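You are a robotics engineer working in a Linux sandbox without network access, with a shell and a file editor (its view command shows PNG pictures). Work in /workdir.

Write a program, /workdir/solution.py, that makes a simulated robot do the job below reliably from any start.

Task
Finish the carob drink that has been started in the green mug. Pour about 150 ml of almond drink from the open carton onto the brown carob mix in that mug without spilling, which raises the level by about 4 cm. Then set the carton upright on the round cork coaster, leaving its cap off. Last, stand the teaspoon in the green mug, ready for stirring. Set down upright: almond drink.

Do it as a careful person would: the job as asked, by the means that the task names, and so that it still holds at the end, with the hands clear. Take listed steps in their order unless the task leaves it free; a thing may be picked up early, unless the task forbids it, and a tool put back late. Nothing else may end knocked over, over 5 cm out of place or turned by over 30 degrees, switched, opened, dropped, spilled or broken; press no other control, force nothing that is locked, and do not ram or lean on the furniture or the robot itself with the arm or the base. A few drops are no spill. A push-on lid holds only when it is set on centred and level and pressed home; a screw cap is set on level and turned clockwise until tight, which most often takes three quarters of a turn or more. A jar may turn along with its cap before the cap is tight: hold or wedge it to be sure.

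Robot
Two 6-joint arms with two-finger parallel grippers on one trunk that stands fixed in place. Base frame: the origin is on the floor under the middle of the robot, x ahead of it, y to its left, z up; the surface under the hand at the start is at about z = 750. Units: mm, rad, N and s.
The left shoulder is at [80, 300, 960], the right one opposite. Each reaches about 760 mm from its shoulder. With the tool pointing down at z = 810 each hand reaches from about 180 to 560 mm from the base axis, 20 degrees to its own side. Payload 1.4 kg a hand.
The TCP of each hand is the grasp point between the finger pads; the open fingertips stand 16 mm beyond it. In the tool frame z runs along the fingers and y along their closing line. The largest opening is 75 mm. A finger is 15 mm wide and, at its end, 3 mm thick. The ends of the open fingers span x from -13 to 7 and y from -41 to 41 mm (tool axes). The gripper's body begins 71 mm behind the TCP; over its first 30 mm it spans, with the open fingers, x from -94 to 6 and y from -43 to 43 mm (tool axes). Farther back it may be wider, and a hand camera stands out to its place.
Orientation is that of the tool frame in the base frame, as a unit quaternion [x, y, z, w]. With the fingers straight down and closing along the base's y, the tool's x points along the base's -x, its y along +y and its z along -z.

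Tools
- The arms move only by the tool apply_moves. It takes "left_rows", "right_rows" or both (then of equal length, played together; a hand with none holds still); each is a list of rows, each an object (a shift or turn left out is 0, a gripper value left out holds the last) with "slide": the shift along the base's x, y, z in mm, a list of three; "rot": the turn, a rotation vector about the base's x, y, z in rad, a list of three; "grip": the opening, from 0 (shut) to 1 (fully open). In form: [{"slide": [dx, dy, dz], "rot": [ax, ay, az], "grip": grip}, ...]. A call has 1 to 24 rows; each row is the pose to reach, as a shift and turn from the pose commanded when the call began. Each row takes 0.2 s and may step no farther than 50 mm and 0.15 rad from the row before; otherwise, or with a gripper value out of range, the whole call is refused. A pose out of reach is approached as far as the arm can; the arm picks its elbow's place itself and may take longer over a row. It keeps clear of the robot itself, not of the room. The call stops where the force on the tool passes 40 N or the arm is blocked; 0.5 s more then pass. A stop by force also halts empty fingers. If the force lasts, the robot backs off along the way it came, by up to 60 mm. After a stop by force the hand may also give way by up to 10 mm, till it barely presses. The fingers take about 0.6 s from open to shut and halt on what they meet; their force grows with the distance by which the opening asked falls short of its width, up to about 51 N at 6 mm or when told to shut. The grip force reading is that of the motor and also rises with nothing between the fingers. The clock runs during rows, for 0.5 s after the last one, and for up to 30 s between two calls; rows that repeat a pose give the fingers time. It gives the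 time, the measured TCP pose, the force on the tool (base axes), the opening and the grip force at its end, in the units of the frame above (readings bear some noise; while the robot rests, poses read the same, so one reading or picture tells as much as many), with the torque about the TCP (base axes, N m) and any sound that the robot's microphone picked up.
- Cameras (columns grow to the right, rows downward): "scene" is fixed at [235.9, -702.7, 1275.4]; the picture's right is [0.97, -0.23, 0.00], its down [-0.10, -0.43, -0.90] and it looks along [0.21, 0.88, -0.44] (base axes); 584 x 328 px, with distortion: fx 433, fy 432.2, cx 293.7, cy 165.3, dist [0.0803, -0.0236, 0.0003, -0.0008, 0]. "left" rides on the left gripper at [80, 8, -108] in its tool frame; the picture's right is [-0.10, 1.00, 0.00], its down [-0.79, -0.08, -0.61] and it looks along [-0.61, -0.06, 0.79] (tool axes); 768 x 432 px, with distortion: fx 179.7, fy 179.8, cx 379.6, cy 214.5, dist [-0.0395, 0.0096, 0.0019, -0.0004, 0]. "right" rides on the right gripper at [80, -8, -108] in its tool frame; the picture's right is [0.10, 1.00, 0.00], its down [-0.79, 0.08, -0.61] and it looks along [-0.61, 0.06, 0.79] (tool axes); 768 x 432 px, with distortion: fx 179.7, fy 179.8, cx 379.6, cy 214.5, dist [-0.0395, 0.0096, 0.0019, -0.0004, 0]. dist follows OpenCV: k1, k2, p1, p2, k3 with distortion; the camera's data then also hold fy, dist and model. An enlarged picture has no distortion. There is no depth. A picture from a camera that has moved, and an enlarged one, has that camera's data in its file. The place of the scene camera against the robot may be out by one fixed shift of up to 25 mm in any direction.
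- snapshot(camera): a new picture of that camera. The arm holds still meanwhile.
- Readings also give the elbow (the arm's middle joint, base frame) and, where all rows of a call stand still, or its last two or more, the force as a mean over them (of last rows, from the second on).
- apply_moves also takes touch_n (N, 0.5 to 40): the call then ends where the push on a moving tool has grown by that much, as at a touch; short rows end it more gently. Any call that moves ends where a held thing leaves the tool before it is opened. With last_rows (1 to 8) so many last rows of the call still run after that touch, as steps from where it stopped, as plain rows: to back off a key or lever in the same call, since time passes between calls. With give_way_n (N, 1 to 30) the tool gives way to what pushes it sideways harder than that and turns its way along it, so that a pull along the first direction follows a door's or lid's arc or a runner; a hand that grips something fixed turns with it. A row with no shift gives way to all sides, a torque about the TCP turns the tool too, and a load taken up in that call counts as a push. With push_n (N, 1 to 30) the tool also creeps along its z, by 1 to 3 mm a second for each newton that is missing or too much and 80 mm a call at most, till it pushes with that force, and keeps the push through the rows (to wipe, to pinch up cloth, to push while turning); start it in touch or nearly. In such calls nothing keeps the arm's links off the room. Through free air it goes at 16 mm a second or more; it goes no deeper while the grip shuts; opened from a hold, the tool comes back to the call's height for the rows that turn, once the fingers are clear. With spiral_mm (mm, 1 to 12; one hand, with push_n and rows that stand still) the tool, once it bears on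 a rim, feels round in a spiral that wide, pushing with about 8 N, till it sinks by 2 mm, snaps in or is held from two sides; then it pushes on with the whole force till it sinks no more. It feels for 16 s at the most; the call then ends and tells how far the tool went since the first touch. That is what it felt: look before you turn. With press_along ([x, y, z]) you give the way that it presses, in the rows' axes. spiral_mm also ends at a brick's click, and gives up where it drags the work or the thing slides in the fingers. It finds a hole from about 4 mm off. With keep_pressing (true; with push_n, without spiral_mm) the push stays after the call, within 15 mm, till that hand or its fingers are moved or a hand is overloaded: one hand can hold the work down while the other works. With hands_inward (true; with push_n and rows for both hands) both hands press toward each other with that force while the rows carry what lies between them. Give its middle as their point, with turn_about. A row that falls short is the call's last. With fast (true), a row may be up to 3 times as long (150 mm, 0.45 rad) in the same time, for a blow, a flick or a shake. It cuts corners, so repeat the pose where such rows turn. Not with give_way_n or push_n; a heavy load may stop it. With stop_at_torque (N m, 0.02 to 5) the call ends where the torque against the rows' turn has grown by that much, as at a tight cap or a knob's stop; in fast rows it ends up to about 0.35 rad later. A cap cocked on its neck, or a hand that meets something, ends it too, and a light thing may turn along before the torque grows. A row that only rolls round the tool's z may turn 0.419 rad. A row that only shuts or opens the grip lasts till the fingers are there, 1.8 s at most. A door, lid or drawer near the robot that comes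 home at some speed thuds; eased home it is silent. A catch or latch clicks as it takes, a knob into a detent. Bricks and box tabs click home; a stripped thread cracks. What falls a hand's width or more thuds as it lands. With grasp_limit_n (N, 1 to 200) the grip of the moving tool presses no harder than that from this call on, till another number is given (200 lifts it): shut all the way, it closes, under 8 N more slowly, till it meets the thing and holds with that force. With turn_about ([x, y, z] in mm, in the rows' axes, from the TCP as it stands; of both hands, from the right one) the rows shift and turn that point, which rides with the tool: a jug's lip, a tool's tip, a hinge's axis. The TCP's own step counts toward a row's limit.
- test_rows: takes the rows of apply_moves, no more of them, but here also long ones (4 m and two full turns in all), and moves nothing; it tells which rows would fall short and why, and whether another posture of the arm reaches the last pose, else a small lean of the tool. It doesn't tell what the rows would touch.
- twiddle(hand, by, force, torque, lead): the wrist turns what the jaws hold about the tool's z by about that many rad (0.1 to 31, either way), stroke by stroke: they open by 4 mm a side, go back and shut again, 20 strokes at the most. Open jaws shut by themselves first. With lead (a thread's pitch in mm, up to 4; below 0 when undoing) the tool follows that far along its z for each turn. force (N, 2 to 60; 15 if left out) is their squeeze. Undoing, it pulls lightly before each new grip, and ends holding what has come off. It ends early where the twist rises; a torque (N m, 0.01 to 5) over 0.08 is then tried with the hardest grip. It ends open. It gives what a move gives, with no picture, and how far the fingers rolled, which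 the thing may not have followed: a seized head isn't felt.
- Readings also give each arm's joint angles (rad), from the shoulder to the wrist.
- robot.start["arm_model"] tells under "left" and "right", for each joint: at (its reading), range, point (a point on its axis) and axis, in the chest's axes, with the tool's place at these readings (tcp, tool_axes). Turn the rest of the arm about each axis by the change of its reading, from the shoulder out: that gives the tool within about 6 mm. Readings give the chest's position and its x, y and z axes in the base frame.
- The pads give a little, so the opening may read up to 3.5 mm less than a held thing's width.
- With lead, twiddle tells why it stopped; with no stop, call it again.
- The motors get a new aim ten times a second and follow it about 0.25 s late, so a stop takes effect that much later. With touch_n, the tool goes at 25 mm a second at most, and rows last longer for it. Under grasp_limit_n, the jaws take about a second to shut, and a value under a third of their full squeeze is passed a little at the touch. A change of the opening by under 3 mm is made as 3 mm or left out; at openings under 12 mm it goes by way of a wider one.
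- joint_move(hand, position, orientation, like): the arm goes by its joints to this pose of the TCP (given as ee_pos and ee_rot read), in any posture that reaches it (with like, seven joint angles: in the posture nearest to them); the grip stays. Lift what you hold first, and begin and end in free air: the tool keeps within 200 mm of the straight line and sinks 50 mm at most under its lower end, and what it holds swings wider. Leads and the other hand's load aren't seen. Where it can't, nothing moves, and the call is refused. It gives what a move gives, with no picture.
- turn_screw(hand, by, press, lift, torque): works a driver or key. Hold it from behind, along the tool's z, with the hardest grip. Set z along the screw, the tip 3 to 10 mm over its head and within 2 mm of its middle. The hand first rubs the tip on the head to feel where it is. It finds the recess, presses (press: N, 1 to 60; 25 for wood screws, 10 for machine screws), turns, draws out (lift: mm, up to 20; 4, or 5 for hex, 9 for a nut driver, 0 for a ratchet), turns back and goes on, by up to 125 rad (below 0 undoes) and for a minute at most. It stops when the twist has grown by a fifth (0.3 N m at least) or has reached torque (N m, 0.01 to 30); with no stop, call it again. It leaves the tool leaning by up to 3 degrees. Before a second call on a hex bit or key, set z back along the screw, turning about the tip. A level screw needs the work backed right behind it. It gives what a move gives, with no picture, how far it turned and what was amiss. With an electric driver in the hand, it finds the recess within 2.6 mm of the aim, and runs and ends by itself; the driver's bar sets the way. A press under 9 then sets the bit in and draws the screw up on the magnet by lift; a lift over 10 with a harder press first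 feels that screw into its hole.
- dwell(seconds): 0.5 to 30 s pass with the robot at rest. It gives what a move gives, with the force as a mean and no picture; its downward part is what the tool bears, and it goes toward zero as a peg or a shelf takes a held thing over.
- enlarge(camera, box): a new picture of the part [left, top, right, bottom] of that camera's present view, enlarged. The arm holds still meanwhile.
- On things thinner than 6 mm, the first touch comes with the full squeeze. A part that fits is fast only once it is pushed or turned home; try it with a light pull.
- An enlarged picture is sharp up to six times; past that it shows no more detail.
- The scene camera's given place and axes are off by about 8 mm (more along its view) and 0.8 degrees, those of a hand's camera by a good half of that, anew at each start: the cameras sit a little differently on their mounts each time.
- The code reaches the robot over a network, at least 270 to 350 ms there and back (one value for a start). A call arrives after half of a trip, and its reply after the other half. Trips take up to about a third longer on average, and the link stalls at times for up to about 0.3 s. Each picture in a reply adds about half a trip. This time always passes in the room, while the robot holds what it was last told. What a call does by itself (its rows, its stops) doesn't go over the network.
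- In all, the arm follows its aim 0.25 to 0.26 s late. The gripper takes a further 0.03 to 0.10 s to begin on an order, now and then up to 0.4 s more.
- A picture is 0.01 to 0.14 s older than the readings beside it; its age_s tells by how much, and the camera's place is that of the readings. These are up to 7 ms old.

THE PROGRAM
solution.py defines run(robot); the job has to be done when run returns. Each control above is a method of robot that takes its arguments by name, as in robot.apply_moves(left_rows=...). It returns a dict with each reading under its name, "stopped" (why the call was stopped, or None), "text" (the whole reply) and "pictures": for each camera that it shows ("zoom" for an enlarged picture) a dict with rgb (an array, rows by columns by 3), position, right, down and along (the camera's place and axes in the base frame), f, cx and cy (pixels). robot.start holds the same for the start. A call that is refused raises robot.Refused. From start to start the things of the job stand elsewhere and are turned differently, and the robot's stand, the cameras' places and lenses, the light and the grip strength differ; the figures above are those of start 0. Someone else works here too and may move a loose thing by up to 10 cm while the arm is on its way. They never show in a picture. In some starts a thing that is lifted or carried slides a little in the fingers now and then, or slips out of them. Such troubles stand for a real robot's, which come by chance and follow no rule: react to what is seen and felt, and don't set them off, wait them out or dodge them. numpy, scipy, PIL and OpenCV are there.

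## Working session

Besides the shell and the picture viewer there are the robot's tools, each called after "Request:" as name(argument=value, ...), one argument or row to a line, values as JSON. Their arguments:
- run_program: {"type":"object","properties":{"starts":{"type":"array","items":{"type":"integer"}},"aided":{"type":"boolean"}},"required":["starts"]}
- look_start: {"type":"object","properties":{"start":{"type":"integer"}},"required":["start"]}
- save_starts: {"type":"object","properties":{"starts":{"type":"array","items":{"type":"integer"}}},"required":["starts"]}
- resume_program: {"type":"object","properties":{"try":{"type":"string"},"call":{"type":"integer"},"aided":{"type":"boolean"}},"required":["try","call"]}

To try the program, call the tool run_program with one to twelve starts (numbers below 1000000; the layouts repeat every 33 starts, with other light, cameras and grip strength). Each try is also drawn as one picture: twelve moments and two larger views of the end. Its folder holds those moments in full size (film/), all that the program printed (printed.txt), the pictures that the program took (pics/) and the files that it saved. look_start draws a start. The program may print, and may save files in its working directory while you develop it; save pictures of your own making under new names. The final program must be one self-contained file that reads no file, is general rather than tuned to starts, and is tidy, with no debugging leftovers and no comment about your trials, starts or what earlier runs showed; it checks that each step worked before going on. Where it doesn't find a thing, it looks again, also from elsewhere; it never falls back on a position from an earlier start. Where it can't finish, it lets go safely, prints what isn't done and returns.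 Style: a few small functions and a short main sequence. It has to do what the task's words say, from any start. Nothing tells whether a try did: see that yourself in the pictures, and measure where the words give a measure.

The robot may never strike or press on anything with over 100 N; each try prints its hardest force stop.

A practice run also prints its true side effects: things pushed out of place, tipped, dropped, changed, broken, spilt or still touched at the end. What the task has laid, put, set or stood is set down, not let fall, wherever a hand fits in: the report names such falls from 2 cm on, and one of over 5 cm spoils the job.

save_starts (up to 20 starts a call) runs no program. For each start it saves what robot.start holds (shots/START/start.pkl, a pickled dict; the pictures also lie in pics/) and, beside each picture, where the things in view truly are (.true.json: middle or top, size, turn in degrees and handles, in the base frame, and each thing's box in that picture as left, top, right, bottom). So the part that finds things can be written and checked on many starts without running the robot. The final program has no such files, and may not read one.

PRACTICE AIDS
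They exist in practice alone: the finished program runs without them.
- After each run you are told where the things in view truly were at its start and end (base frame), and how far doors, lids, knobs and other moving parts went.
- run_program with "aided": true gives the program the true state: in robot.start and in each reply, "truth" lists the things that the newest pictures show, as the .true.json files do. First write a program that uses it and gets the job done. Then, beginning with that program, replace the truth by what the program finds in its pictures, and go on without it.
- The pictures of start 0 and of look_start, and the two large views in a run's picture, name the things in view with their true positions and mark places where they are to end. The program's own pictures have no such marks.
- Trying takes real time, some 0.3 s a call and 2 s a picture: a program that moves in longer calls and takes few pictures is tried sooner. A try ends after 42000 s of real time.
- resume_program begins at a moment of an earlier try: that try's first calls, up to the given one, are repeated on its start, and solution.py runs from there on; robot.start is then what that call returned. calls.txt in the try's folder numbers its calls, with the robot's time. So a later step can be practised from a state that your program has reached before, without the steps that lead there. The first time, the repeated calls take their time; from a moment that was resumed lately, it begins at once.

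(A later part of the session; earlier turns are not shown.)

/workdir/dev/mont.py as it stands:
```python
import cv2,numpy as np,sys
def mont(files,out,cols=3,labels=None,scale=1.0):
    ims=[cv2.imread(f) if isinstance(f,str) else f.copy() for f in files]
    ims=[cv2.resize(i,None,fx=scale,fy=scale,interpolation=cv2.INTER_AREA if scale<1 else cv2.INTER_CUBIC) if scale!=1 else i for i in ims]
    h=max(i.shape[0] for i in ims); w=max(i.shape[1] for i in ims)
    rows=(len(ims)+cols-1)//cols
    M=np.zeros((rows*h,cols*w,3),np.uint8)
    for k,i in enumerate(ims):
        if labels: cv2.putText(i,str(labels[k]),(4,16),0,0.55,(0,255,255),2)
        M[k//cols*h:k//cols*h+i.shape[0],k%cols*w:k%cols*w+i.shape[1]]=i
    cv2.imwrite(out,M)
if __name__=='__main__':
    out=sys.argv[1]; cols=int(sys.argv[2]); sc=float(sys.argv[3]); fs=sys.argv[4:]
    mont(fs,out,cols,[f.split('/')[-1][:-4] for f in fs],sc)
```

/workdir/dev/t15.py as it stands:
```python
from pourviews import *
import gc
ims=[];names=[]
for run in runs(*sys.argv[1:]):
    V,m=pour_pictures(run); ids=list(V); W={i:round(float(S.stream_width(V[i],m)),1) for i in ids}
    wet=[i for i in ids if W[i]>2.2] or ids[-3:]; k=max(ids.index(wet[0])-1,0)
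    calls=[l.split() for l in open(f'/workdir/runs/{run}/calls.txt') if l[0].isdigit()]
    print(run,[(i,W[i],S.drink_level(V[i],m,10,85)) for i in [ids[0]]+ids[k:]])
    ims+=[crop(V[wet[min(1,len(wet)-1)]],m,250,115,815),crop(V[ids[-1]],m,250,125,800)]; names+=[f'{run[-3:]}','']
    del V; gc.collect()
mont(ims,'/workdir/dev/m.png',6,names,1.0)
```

Request:
run_program(
  starts=[459,460,461,462,463,464,465],
)

```text
start 459: the program ran to its end; ended at 277 s after 151 calls; force stops 0; side effects: none; picture: runs/072_start459/film.png
truly, at the start (base frame, mm): almond drink carton middle [375.0, 194.0, 851.0], turned 103.0 degrees; mug middle [425.0, 52.0, 797.0], turned 135.0 degrees; coaster middle [571.0, 156.0, 753.0], turned 1.0 degrees; teaspoon middle [344.0, -85.0, 757.0], turned -161.0 degrees; lid middle [400.0, 320.0, 755.0], turned -90.0 degrees; kitchen scale tare button middle [522.0, 441.0, 769.0], slid to -0.0 (shut 0.0, open 2.0); lid middle [685.0, 346.0, 849.0], turned -75.0 degrees; carob jar middle [685.0, 346.0, 801.0], turned -75.0 degrees; kitchen scale middle [605.0, 500.0, 759.0], turned -87.0 degrees; small dish middle [685.0, -274.0, 763.0], turned -90.0 degrees; small dish middle [725.0, 111.0, 763.0], turned -90.0 degrees; napkin middle [611.0, -576.0, 752.0], its own corners [[539.0, -491.0, 751.0], [536.0, -503.0, 752.0], [544.0, -500.0, 753.0], [546.0, -499.0, 755.0]], 27% lying open; syrup bottle flip lid middle [925.0, 191.0, 921.0], turned to -0.0 degrees (shut 0.0, open 150.0); syrup bottle middle [925.0, 191.0, 833.0], turned -96.0 degrees; painted mug middle [800.0, -27.0, 801.0], turned -90.0 degrees; lid middle [900.0, 501.0, 859.0], turned -82.0 degrees
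truly, at the end (base frame, mm): almond drink carton middle [572.0, 154.0, 857.0], turned 165.0 degrees; mug middle [425.0, 52.0, 797.0], turned 135.0 degrees; coaster middle [571.0, 156.0, 753.0], turned 1.0 degrees; teaspoon middle [442.0, 58.0, 821.0], turned -105.0 degrees; lid middle [400.0, 320.0, 755.0], turned -90.0 degrees; kitchen scale tare button middle [522.0, 441.0, 769.0], slid to -0.0 (shut 0.0, open 2.0)
truly, parts that move: kitchen scale tare button slides from 0 (shut) to 2 (open) mm: -0 at the start, -0 to -0 on the way, -0 at the end; syrup bottle flip lid turns from 0 (shut) to 150 (open) degrees: -0 at the start, -0 to -0 on the way, -0 at the end
Done: the level has risen by 43 mm, the carton is on the coaster and the spoon stands in the mug.

start 460: the program ran to its end; ended at 237 s after 129 calls; force stops 0; side effects: none; picture: runs/072_start460/film.png
truly, at the start (base frame, mm): almond drink carton middle [408.0, 381.0, 851.0], turned 68.0 degrees; mug middle [349.0, 140.0, 797.0], turned -179.0 degrees; coaster middle [446.0, 260.0, 753.0], turned -90.0 degrees; teaspoon middle [345.0, -164.0, 757.0], turned 76.0 degrees; small dish middle [531.0, -245.0, 763.0], turned -90.0 degrees; kitchen scale tare button middle [422.0, 541.0, 769.0], slid to -0.0 (shut 0.0, open 2.0); lid middle [300.0, 420.0, 755.0], turned -90.0 degrees; napkin middle [511.0, -476.0, 752.0], its own corners [[439.0, -391.0, 751.0], [436.0, -403.0, 752.0], [444.0, -400.0, 753.0], [446.0, -399.0, 755.0]], 27% lying open; kitchen scale middle [505.0, 600.0, 759.0], turned -87.0 degrees; tea strainer middle [716.0, -285.0, 774.0], turned -4.0 degrees; banana middle [716.0, -460.0, 775.0], turned -65.0 degrees; lid middle [531.0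, 375.0, 849.0], turned -75.0 degrees; side plate middle [716.0, -460.0, 760.0], turned -90.0 degrees; carob jar middle [531.0, 375.0, 801.0], turned -75.0 degrees; painted mug middle [646.0, 2.0, 801.0], turned -90.0 degrees; cereal bowl middle [751.0, -110.0, 784.0], turned -90.0 degrees
truly, at the end (base frame, mm): almond drink carton middle [447.0, 252.0, 857.0], turned 5.0 degrees; mug middle [349.0, 140.0, 797.0], turned -179.0 degrees; coaster middle [446.0, 260.0, 753.0], turned -90.0 degrees; teaspoon middle [374.0, 157.0, 819.0], turned -114.0 degrees; lid middle [531.0, 375.0, 849.0], turned -75.0 degrees; lid middle [300.0, 420.0, 755.0], turned -90.0 degrees; carob jar middle [531.0, 375.0, 801.0], turned -75.0 degrees; kitchen scale tare button middle [422.0, 541.0, 769.0], slid to -0.0 (shut 0.0, open 2.0)
truly, parts that move: kitchen scale tare button slides from 0 (shut) to 2 (open) mm: -0 at the start, -0 to -0 on the way, -0 at the end; syrup bottle flip lid turns from 0 (shut) to 150 (open) degrees: -0 at the start, -0 to -0 on the way, -0 at the end
Done: the level has risen by 41 mm, the carton is on the coaster and the spoon stands in the mug.

start 461: the program ran to its end; ended at 420 s after 235 calls; force stops 2, the hardest at 40 N; side effects: none; picture: runs/072_start461/film.png
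truly, at the start (base frame, mm): almond drink carton middle [624.0, 138.0, 851.0], turned -97.0 degrees; mug middle [467.0, -97.0, 797.0], turned 86.0 degrees; coaster middle [617.0, -39.0, 753.0], turned 87.0 degrees; teaspoon middle [580.0, -230.0, 757.0], turned 121.0 degrees; lid middle [450.0, 270.0, 755.0], turned -90.0 degrees; kitchen scale tare button middle [572.0, 391.0, 769.0], slid to -0.0 (shut 0.0, open 2.0); kitchen scale middle [655.0, 450.0, 759.0], turned -87.0 degrees; lid middle [735.0, 185.0, 849.0], turned -75.0 degrees; carob jar middle [735.0, 185.0, 801.0], turned -75.0 degrees; small dish middle [735.0, -435.0, 763.0], turned -90.0 degrees; napkin middle [661.0, -626.0, 752.0], its own corners [[589.0, -541.0, 751.0], [586.0, -553.0, 752.0], [594.0, -550.0, 753.0], [596.0, -549.0, 755.0]], 27% lying open
truly, at the end (base frame, mm): almond drink carton middle [612.0, -36.0, 857.0], turned -81.0 degrees; mug middle [467.0, -97.0, 797.0], turned 86.0 degrees; coaster middle [617.0, -39.0, 753.0], turned 87.0 degrees; teaspoon middle [482.0, -108.0, 820.0], turned -130.0 degrees; lid middle [450.0, 270.0, 755.0], turned -90.0 degrees
truly, parts that move: kitchen scale tare button slides from 0 (shut) to 2 (open) mm: -0 at the start, -0 to -0 on the way, -0 at the end; syrup bottle flip lid turns from 0 (shut) to 150 (open) degrees: -0 at the start, -0 to -0 on the way, -0 at the end
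pour_drink: the left arm was stopped: stopped in row 1 (left hand): the force on the tool passed its limit at 40 N (the readings are from after the stop); the commanded pose is now the measured one
let_go: the left arm was stopped: stopped in row 2 (left hand): the force on the tool passed its limit at 40 N (the readings are from after the stop); the commanded pose is now the measured one
stand_spoon: the right hand lost what it held
Done: the level has risen by 39 mm, the carton is on the coaster and the spoon stands in the mug.

start 462: the program ran to its end; ended at 226 s after 122 calls; force stops 0; side effects: none; picture: runs/072_start462/film.png
truly, at the start (base frame, mm): almond drink carton middle [355.0, 241.0, 851.0], turned -67.0 degrees; mug middle [391.0, 78.0, 797.0], turned 162.0 degrees; coaster middle [590.0, 176.0, 753.0], turned 122.0 degrees; teaspoon middle [382.0, -81.0, 757.0], turned -23.0 degrees; lid middle [400.0, 420.0, 755.0], turned -90.0 degrees; lid middle [685.0, 322.0, 849.0], turned -75.0 degrees; kitchen scale tare button middle [522.0, 541.0, 769.0], slid to -0.0 (shut 0.0, open 2.0); carob jar middle [685.0, 322.0, 801.0], turned -75.0 degrees; napkin middle [611.0, -476.0, 752.0], its own corners [[539.0, -391.0, 751.0], [536.0, -403.0, 752.0], [544.0, -400.0, 753.0], [546.0, -399.0, 755.0]], 27% lying open; small dish middle [685.0, -298.0, 763.0], turned -90.0 degrees; kitchen scale middle [605.0, 600.0, 759.0], turned -87.0 degrees; small dish middle [725.0, 87.0, 763.0], turned -90.0 degrees
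truly, at the end (base frame, mm): almond drink carton middle [593.0, 177.0, 857.0], turned -12.0 degrees; mug middle [391.0, 78.0, 797.0], turned 162.0 degrees; coaster middle [590.0, 176.0, 753.0], turned 122.0 degrees; teaspoon middle [421.0, 89.0, 820.0], turned -130.0 degrees; lid middle [400.0, 420.0, 755.0], turned -90.0 degrees
truly, parts that move: kitchen scale tare button slides from 0 (shut) to 2 (open) mm: -0 at the start, -0 to -0 on the way, -0 at the end; syrup bottle flip lid turns from 0 (shut) to 150 (open) degrees: -0 at the start, -0 to -0 on the way, -0 at the end
Done: the level has risen by 41 mm, the carton is on the coaster and the spoon stands in the mug.

start 463: the program ran to its end; ended at 274 s after 155 calls; force stops 0; side effects: none; picture: runs/072_start463/film.png
truly, at the start (base frame, mm): almond drink carton middle [458.0, 281.0, 851.0], turned 74.0 degrees; mug middle [454.0, -22.0, 797.0], turned -81.0 degrees; coaster middle [587.0, 56.0, 753.0], turned 23.0 degrees; teaspoon middle [406.0, -255.0, 757.0], turned -28.0 degrees; lid middle [450.0, 370.0, 755.0], turned -90.0 degrees; kitchen scale tare button middle [572.0, 491.0, 769.0], slid to -0.0 (shut 0.0, open 2.0); small dish middle [735.0, -341.0, 763.0], turned -90.0 degrees; napkin middle [661.0, -526.0, 752.0], its own corners [[589.0, -441.0, 751.0], [586.0, -453.0, 752.0], [594.0, -450.0, 753.0], [596.0, -449.0, 755.0]], 27% lying open; lid middle [735.0, 279.0, 849.0], turned -75.0 degrees; carob jar middle [735.0, 279.0, 801.0], turned -75.0 degrees; kitchen scale middle [655.0, 550.0, 759.0], turned -87.0 degrees
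truly, at the end (base frame, mm): almond drink carton middle [590.0, 50.0, 857.0], turned -24.0 degrees; mug middle [454.0, -22.0, 797.0], turned -81.0 degrees; coaster middle [587.0, 56.0, 753.0], turned 23.0 degrees; teaspoon middle [462.0, 10.0, 820.0], turned -112.0 degrees; lid middle [450.0, 370.0, 755.0], turned -90.0 degrees
truly, parts that move: kitchen scale tare button slides from 0 (shut) to 2 (open) mm: -0 at the start, -0 to -0 on the way, -0 at the end; syrup bottle flip lid turns from 0 (shut) to 150 (open) degrees: -0 at the start, -0 to -0 on the way, -0 at the end
Done: the level has risen by 42 mm, the carton is on the coaster and the spoon stands in the mug.

start 464: the program ran to its end; ended at 470 s after 287 calls; force stops 0; side effects: none; picture: runs/072_start464/film.png
truly, at the start (base frame, mm): almond drink carton middle [446.0, 139.0, 851.0], turned 154.0 degrees; mug middle [581.0, 20.0, 797.0], turned 152.0 degrees; coaster middle [605.0, 177.0, 753.0], turned 8.0 degrees; teaspoon middle [327.0, -186.0, 757.0], turned 31.0 degrees; lid middle [400.0, 320.0, 755.0], turned -90.0 degrees; kitchen scale tare button middle [522.0, 441.0, 769.0], slid to -0.0 (shut 0.0, open 2.0); lid middle [685.0, 309.0, 849.0], turned -75.0 degrees; carob jar middle [685.0, 309.0, 801.0], turned -75.0 degrees; kitchen scale middle [605.0, 500.0, 759.0], turned -87.0 degrees; small dish middle [685.0, -311.0, 763.0], turned -90.0 degrees; napkin middle [611.0, -576.0, 752.0], its own corners [[539.0, -491.0, 751.0], [536.0, -503.0, 752.0], [544.0, -500.0, 753.0], [546.0, -499.0, 755.0]], 27% lying open; small dish middle [725.0, 73.0, 763.0], turned -90.0 degrees
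truly, at the end (base frame, mm): almond drink carton middle [596.0, 172.0, 857.0], turned 168.0 degrees; mug middle [581.0, 20.0, 797.0], turned 152.0 degrees; coaster middle [605.0, 177.0, 753.0], turned 8.0 degrees; teaspoon middle [598.0, -3.0, 817.0], turned 57.0 degrees; lid middle [400.0, 320.0, 755.0], turned -90.0 degrees; kitchen scale tare button middle [522.0, 441.0, 769.0], slid to -0.0 (shut 0.0, open 2.0)
truly, parts that move: kitchen scale tare button slides from 0 (shut) to 2 (open) mm: -0 at the start, -0 to -0 on the way, -0 at the end; syrup bottle flip lid turns from 0 (shut) to 150 (open) degrees: -0 at the start, -0 to -0 on the way, -0 at the end
pour_drink: the left hand lost what it held
pour_drink: the left arm was stopped: stopped in row 1 (left hand): the arm was blocked (hand on something outside); the commanded pose is now the measured one
stand_spoon: the right hand lost what it held
The spoon is in the mug already; it may have fallen in.
Done: the level has risen by 38 mm, the carton is on the coaster and the spoon stands in the mug.

start 465: the program ran to its end; ended at 291 s after 162 calls; force stops 0; side effects: none; picture: runs/072_start465/film.png
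truly, at the start (base frame, mm): almond drink carton middle [396.0, 209.0, 851.0], turned -100.0 degrees; mug middle [448.0, -50.0, 797.0], turned -113.0 degrees; coaster middle [660.0, 38.0, 753.0], turned -78.0 degrees; teaspoon middle [601.0, -215.0, 757.0], turned 77.0 degrees; lid middle [450.0, 370.0, 755.0], turned -90.0 degrees; kitchen scale tare button middle [572.0, 491.0, 769.0], slid to -0.0 (shut 0.0, open 2.0); lid middle [735.0, 300.0, 849.0], turned -75.0 degrees; carob jar middle [735.0, 300.0, 801.0], turned -75.0 degrees; kitchen scale middle [655.0, 550.0, 759.0], turned -87.0 degrees; small dish middle [735.0, -320.0, 763.0], turned -90.0 degrees; napkin middle [661.0, -526.0, 752.0], its own corners [[589.0, -441.0, 751.0], [586.0, -453.0, 752.0], [594.0, -450.0, 753.0], [596.0, -449.0, 755.0]], 27% lying open; small dish middle [775.0, 65.0, 763.0], turned -90.0 degrees
truly, at the end (base frame, mm): almond drink carton middle [660.0, 40.0, 857.0], turned -23.0 degrees; mug middle [448.0, -50.0, 797.0], turned -113.0 degrees; coaster middle [660.0, 38.0, 753.0], turned -78.0 degrees; teaspoon middle [470.0, -20.0, 820.0], turned -138.0 degrees; lid middle [450.0, 370.0, 755.0], turned -90.0 degrees
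truly, parts that move: kitchen scale tare button slides from 0 (shut) to 2 (open) mm: -0 at the start, -0 to -0 on the way, -0 at the end; syrup bottle flip lid turns from 0 (shut) to 150 (open) degrees: -0 at the start, -0 to -0 on the way, -0 at the end
pour_drink: the carton has slid in the fingers
Done: the level has risen by 40 mm, the carton is on the coaster and the spoon stands in the mug.
```

```bash
cd /workdir/dev; python3 t15.py 072 > /dev/null; cd ..; cmp solution.py runs/072_start465/solution.py && echo "solution.py is the version that was run"; grep -nE "#|\"\"\"" solution.py | grep -iE "trial|debug|start [0-9]|earlier run|todo|tried" ; grep -n "print(" solution.py
```

```text
solution.py is the version that was run
1224:def look_at_print(arm):
1235:    hold = slid_hold(scene.first_view, look_at_print(arm), first)
1264:            scene.first_view, scene.first_hold = look_at_print(arm), arm.hold
1612:        print("The spoon is in the mug already; it may have fallen in.")
1666:        print(f"{action.__name__}: {trouble}")
1689:            print("Not done:", ", ".join(list(STEPS)[done:]))
1691:    print(f"Done: the level has risen by {scene.level - scene.goal + RISE:.0f} mm, the carton is on the coaster "
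```

View /workdir/dev/m.png

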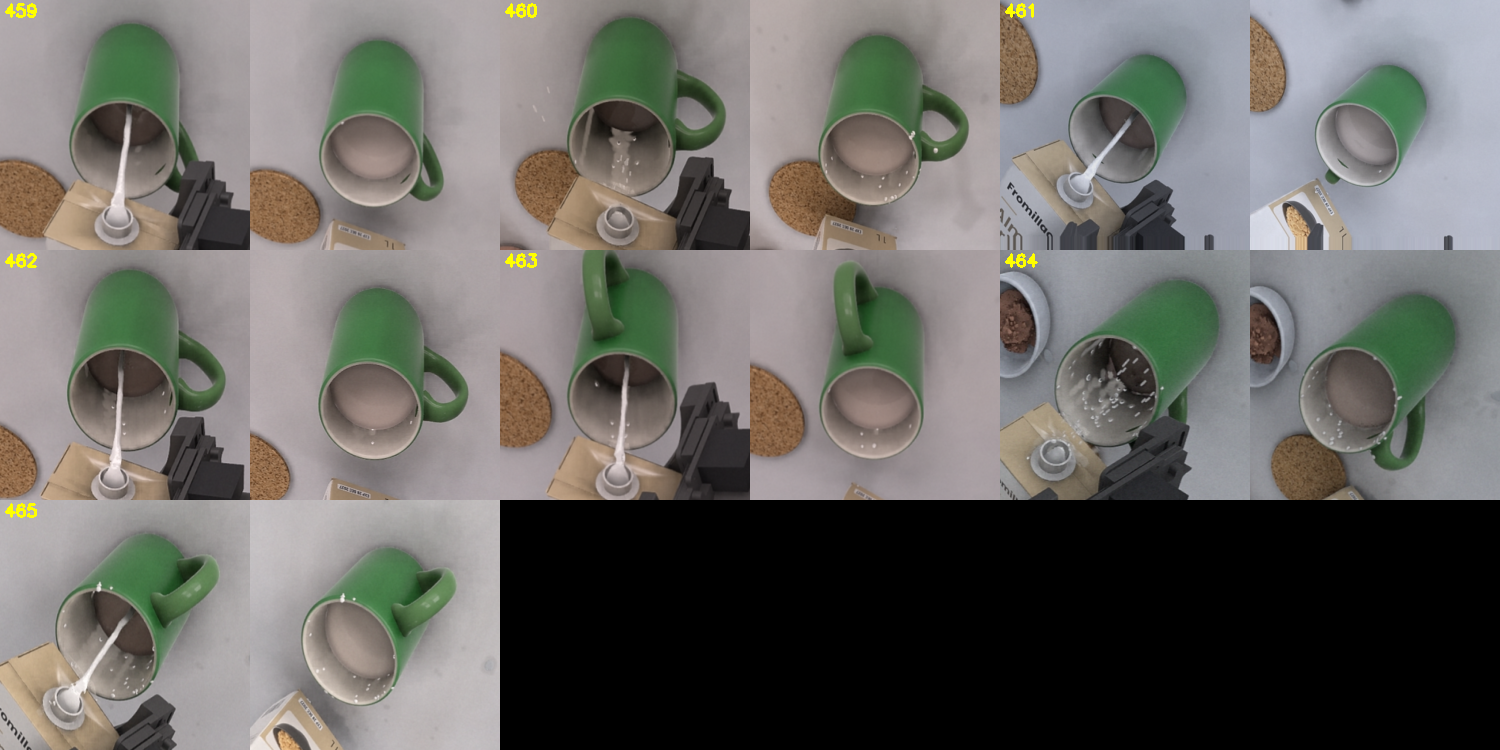

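View /workdir/runs/072_start464/film.png

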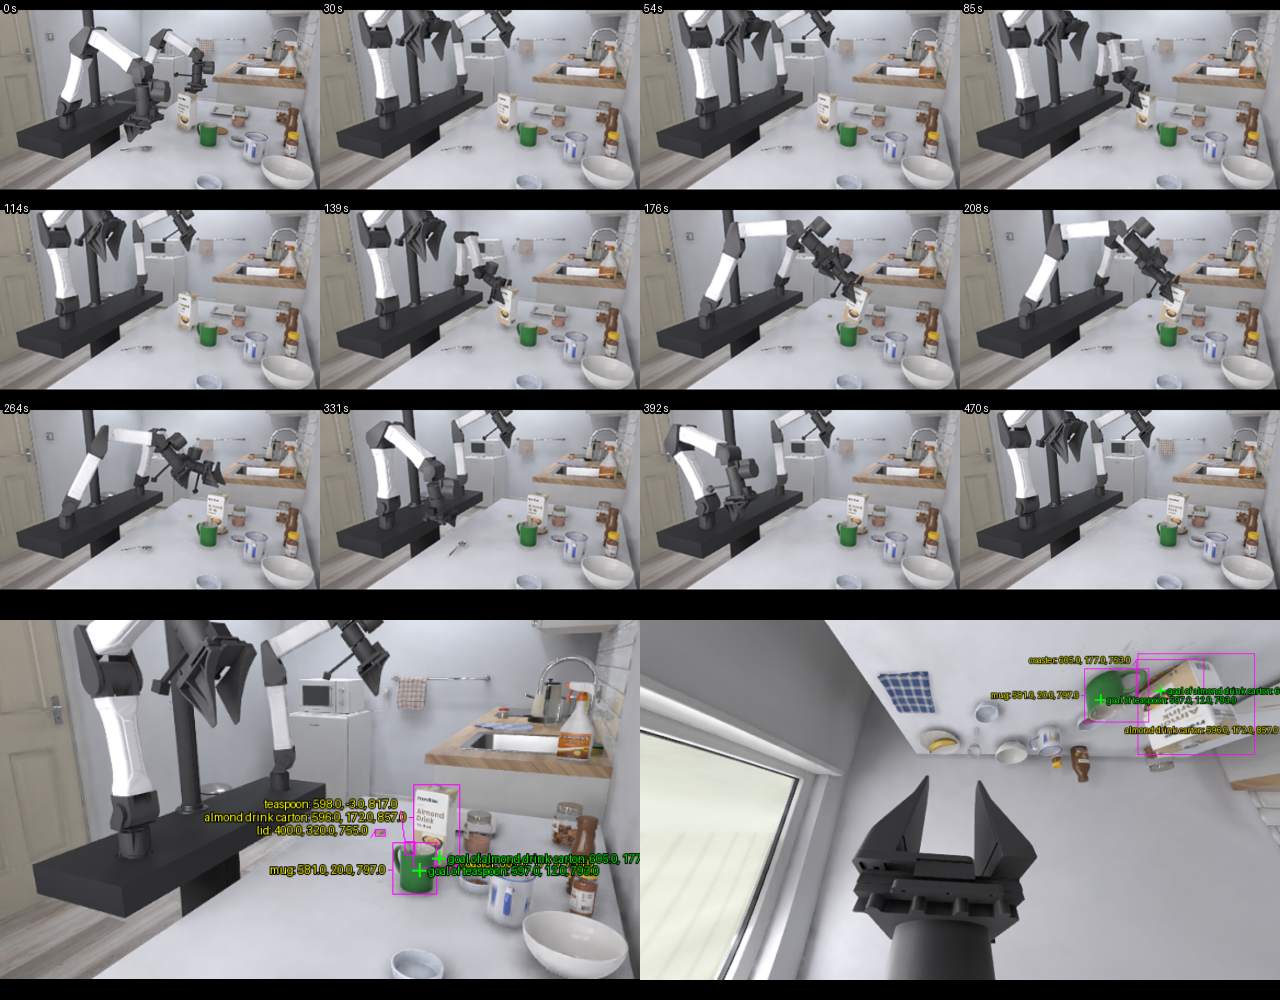

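View /workdir/runs/072_start461/film.png

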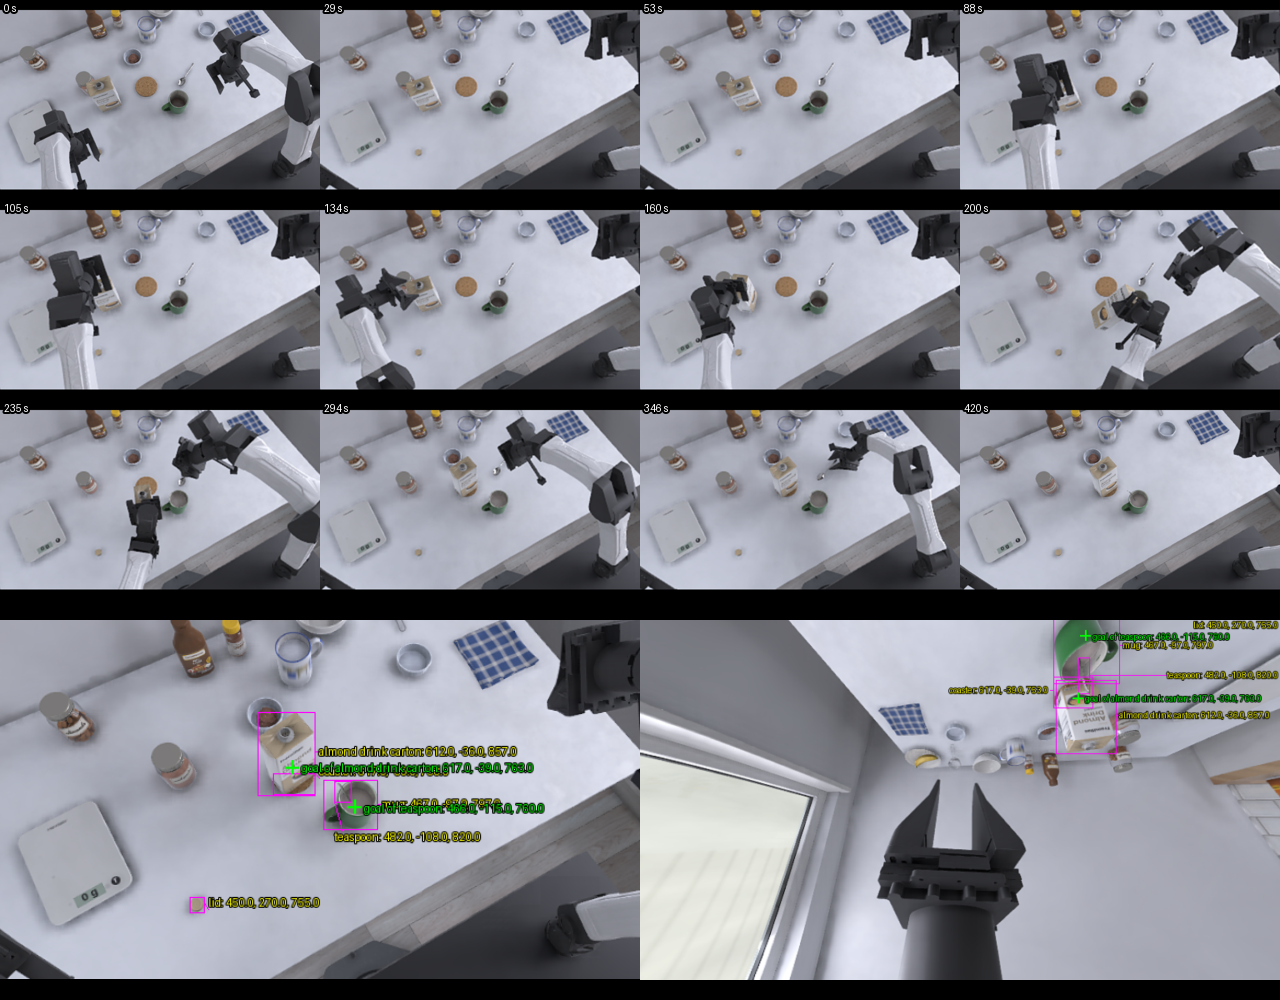

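```bash
cd /workdir/dev; python3 - <<'E'
import glob,cv2
from mont import mont
F=sorted(glob.glob('/workdir/runs/072_start464/pics/*_zoom.png'))[-3:]
mont([cv2.imread(f) for f in F],'/workdir/dev/m.png',3,[f[-12:-9] for f in F],0.65)
E
```

```text
(no output)
```

View /workdir/dev/m.png

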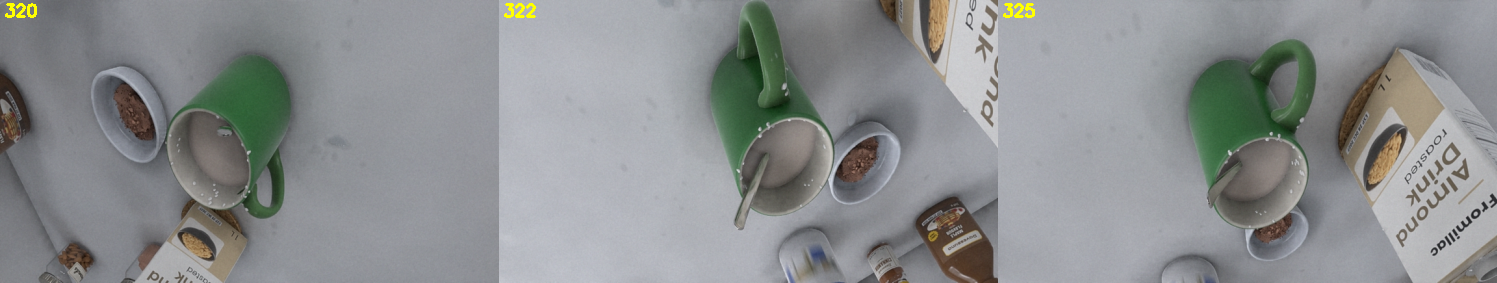

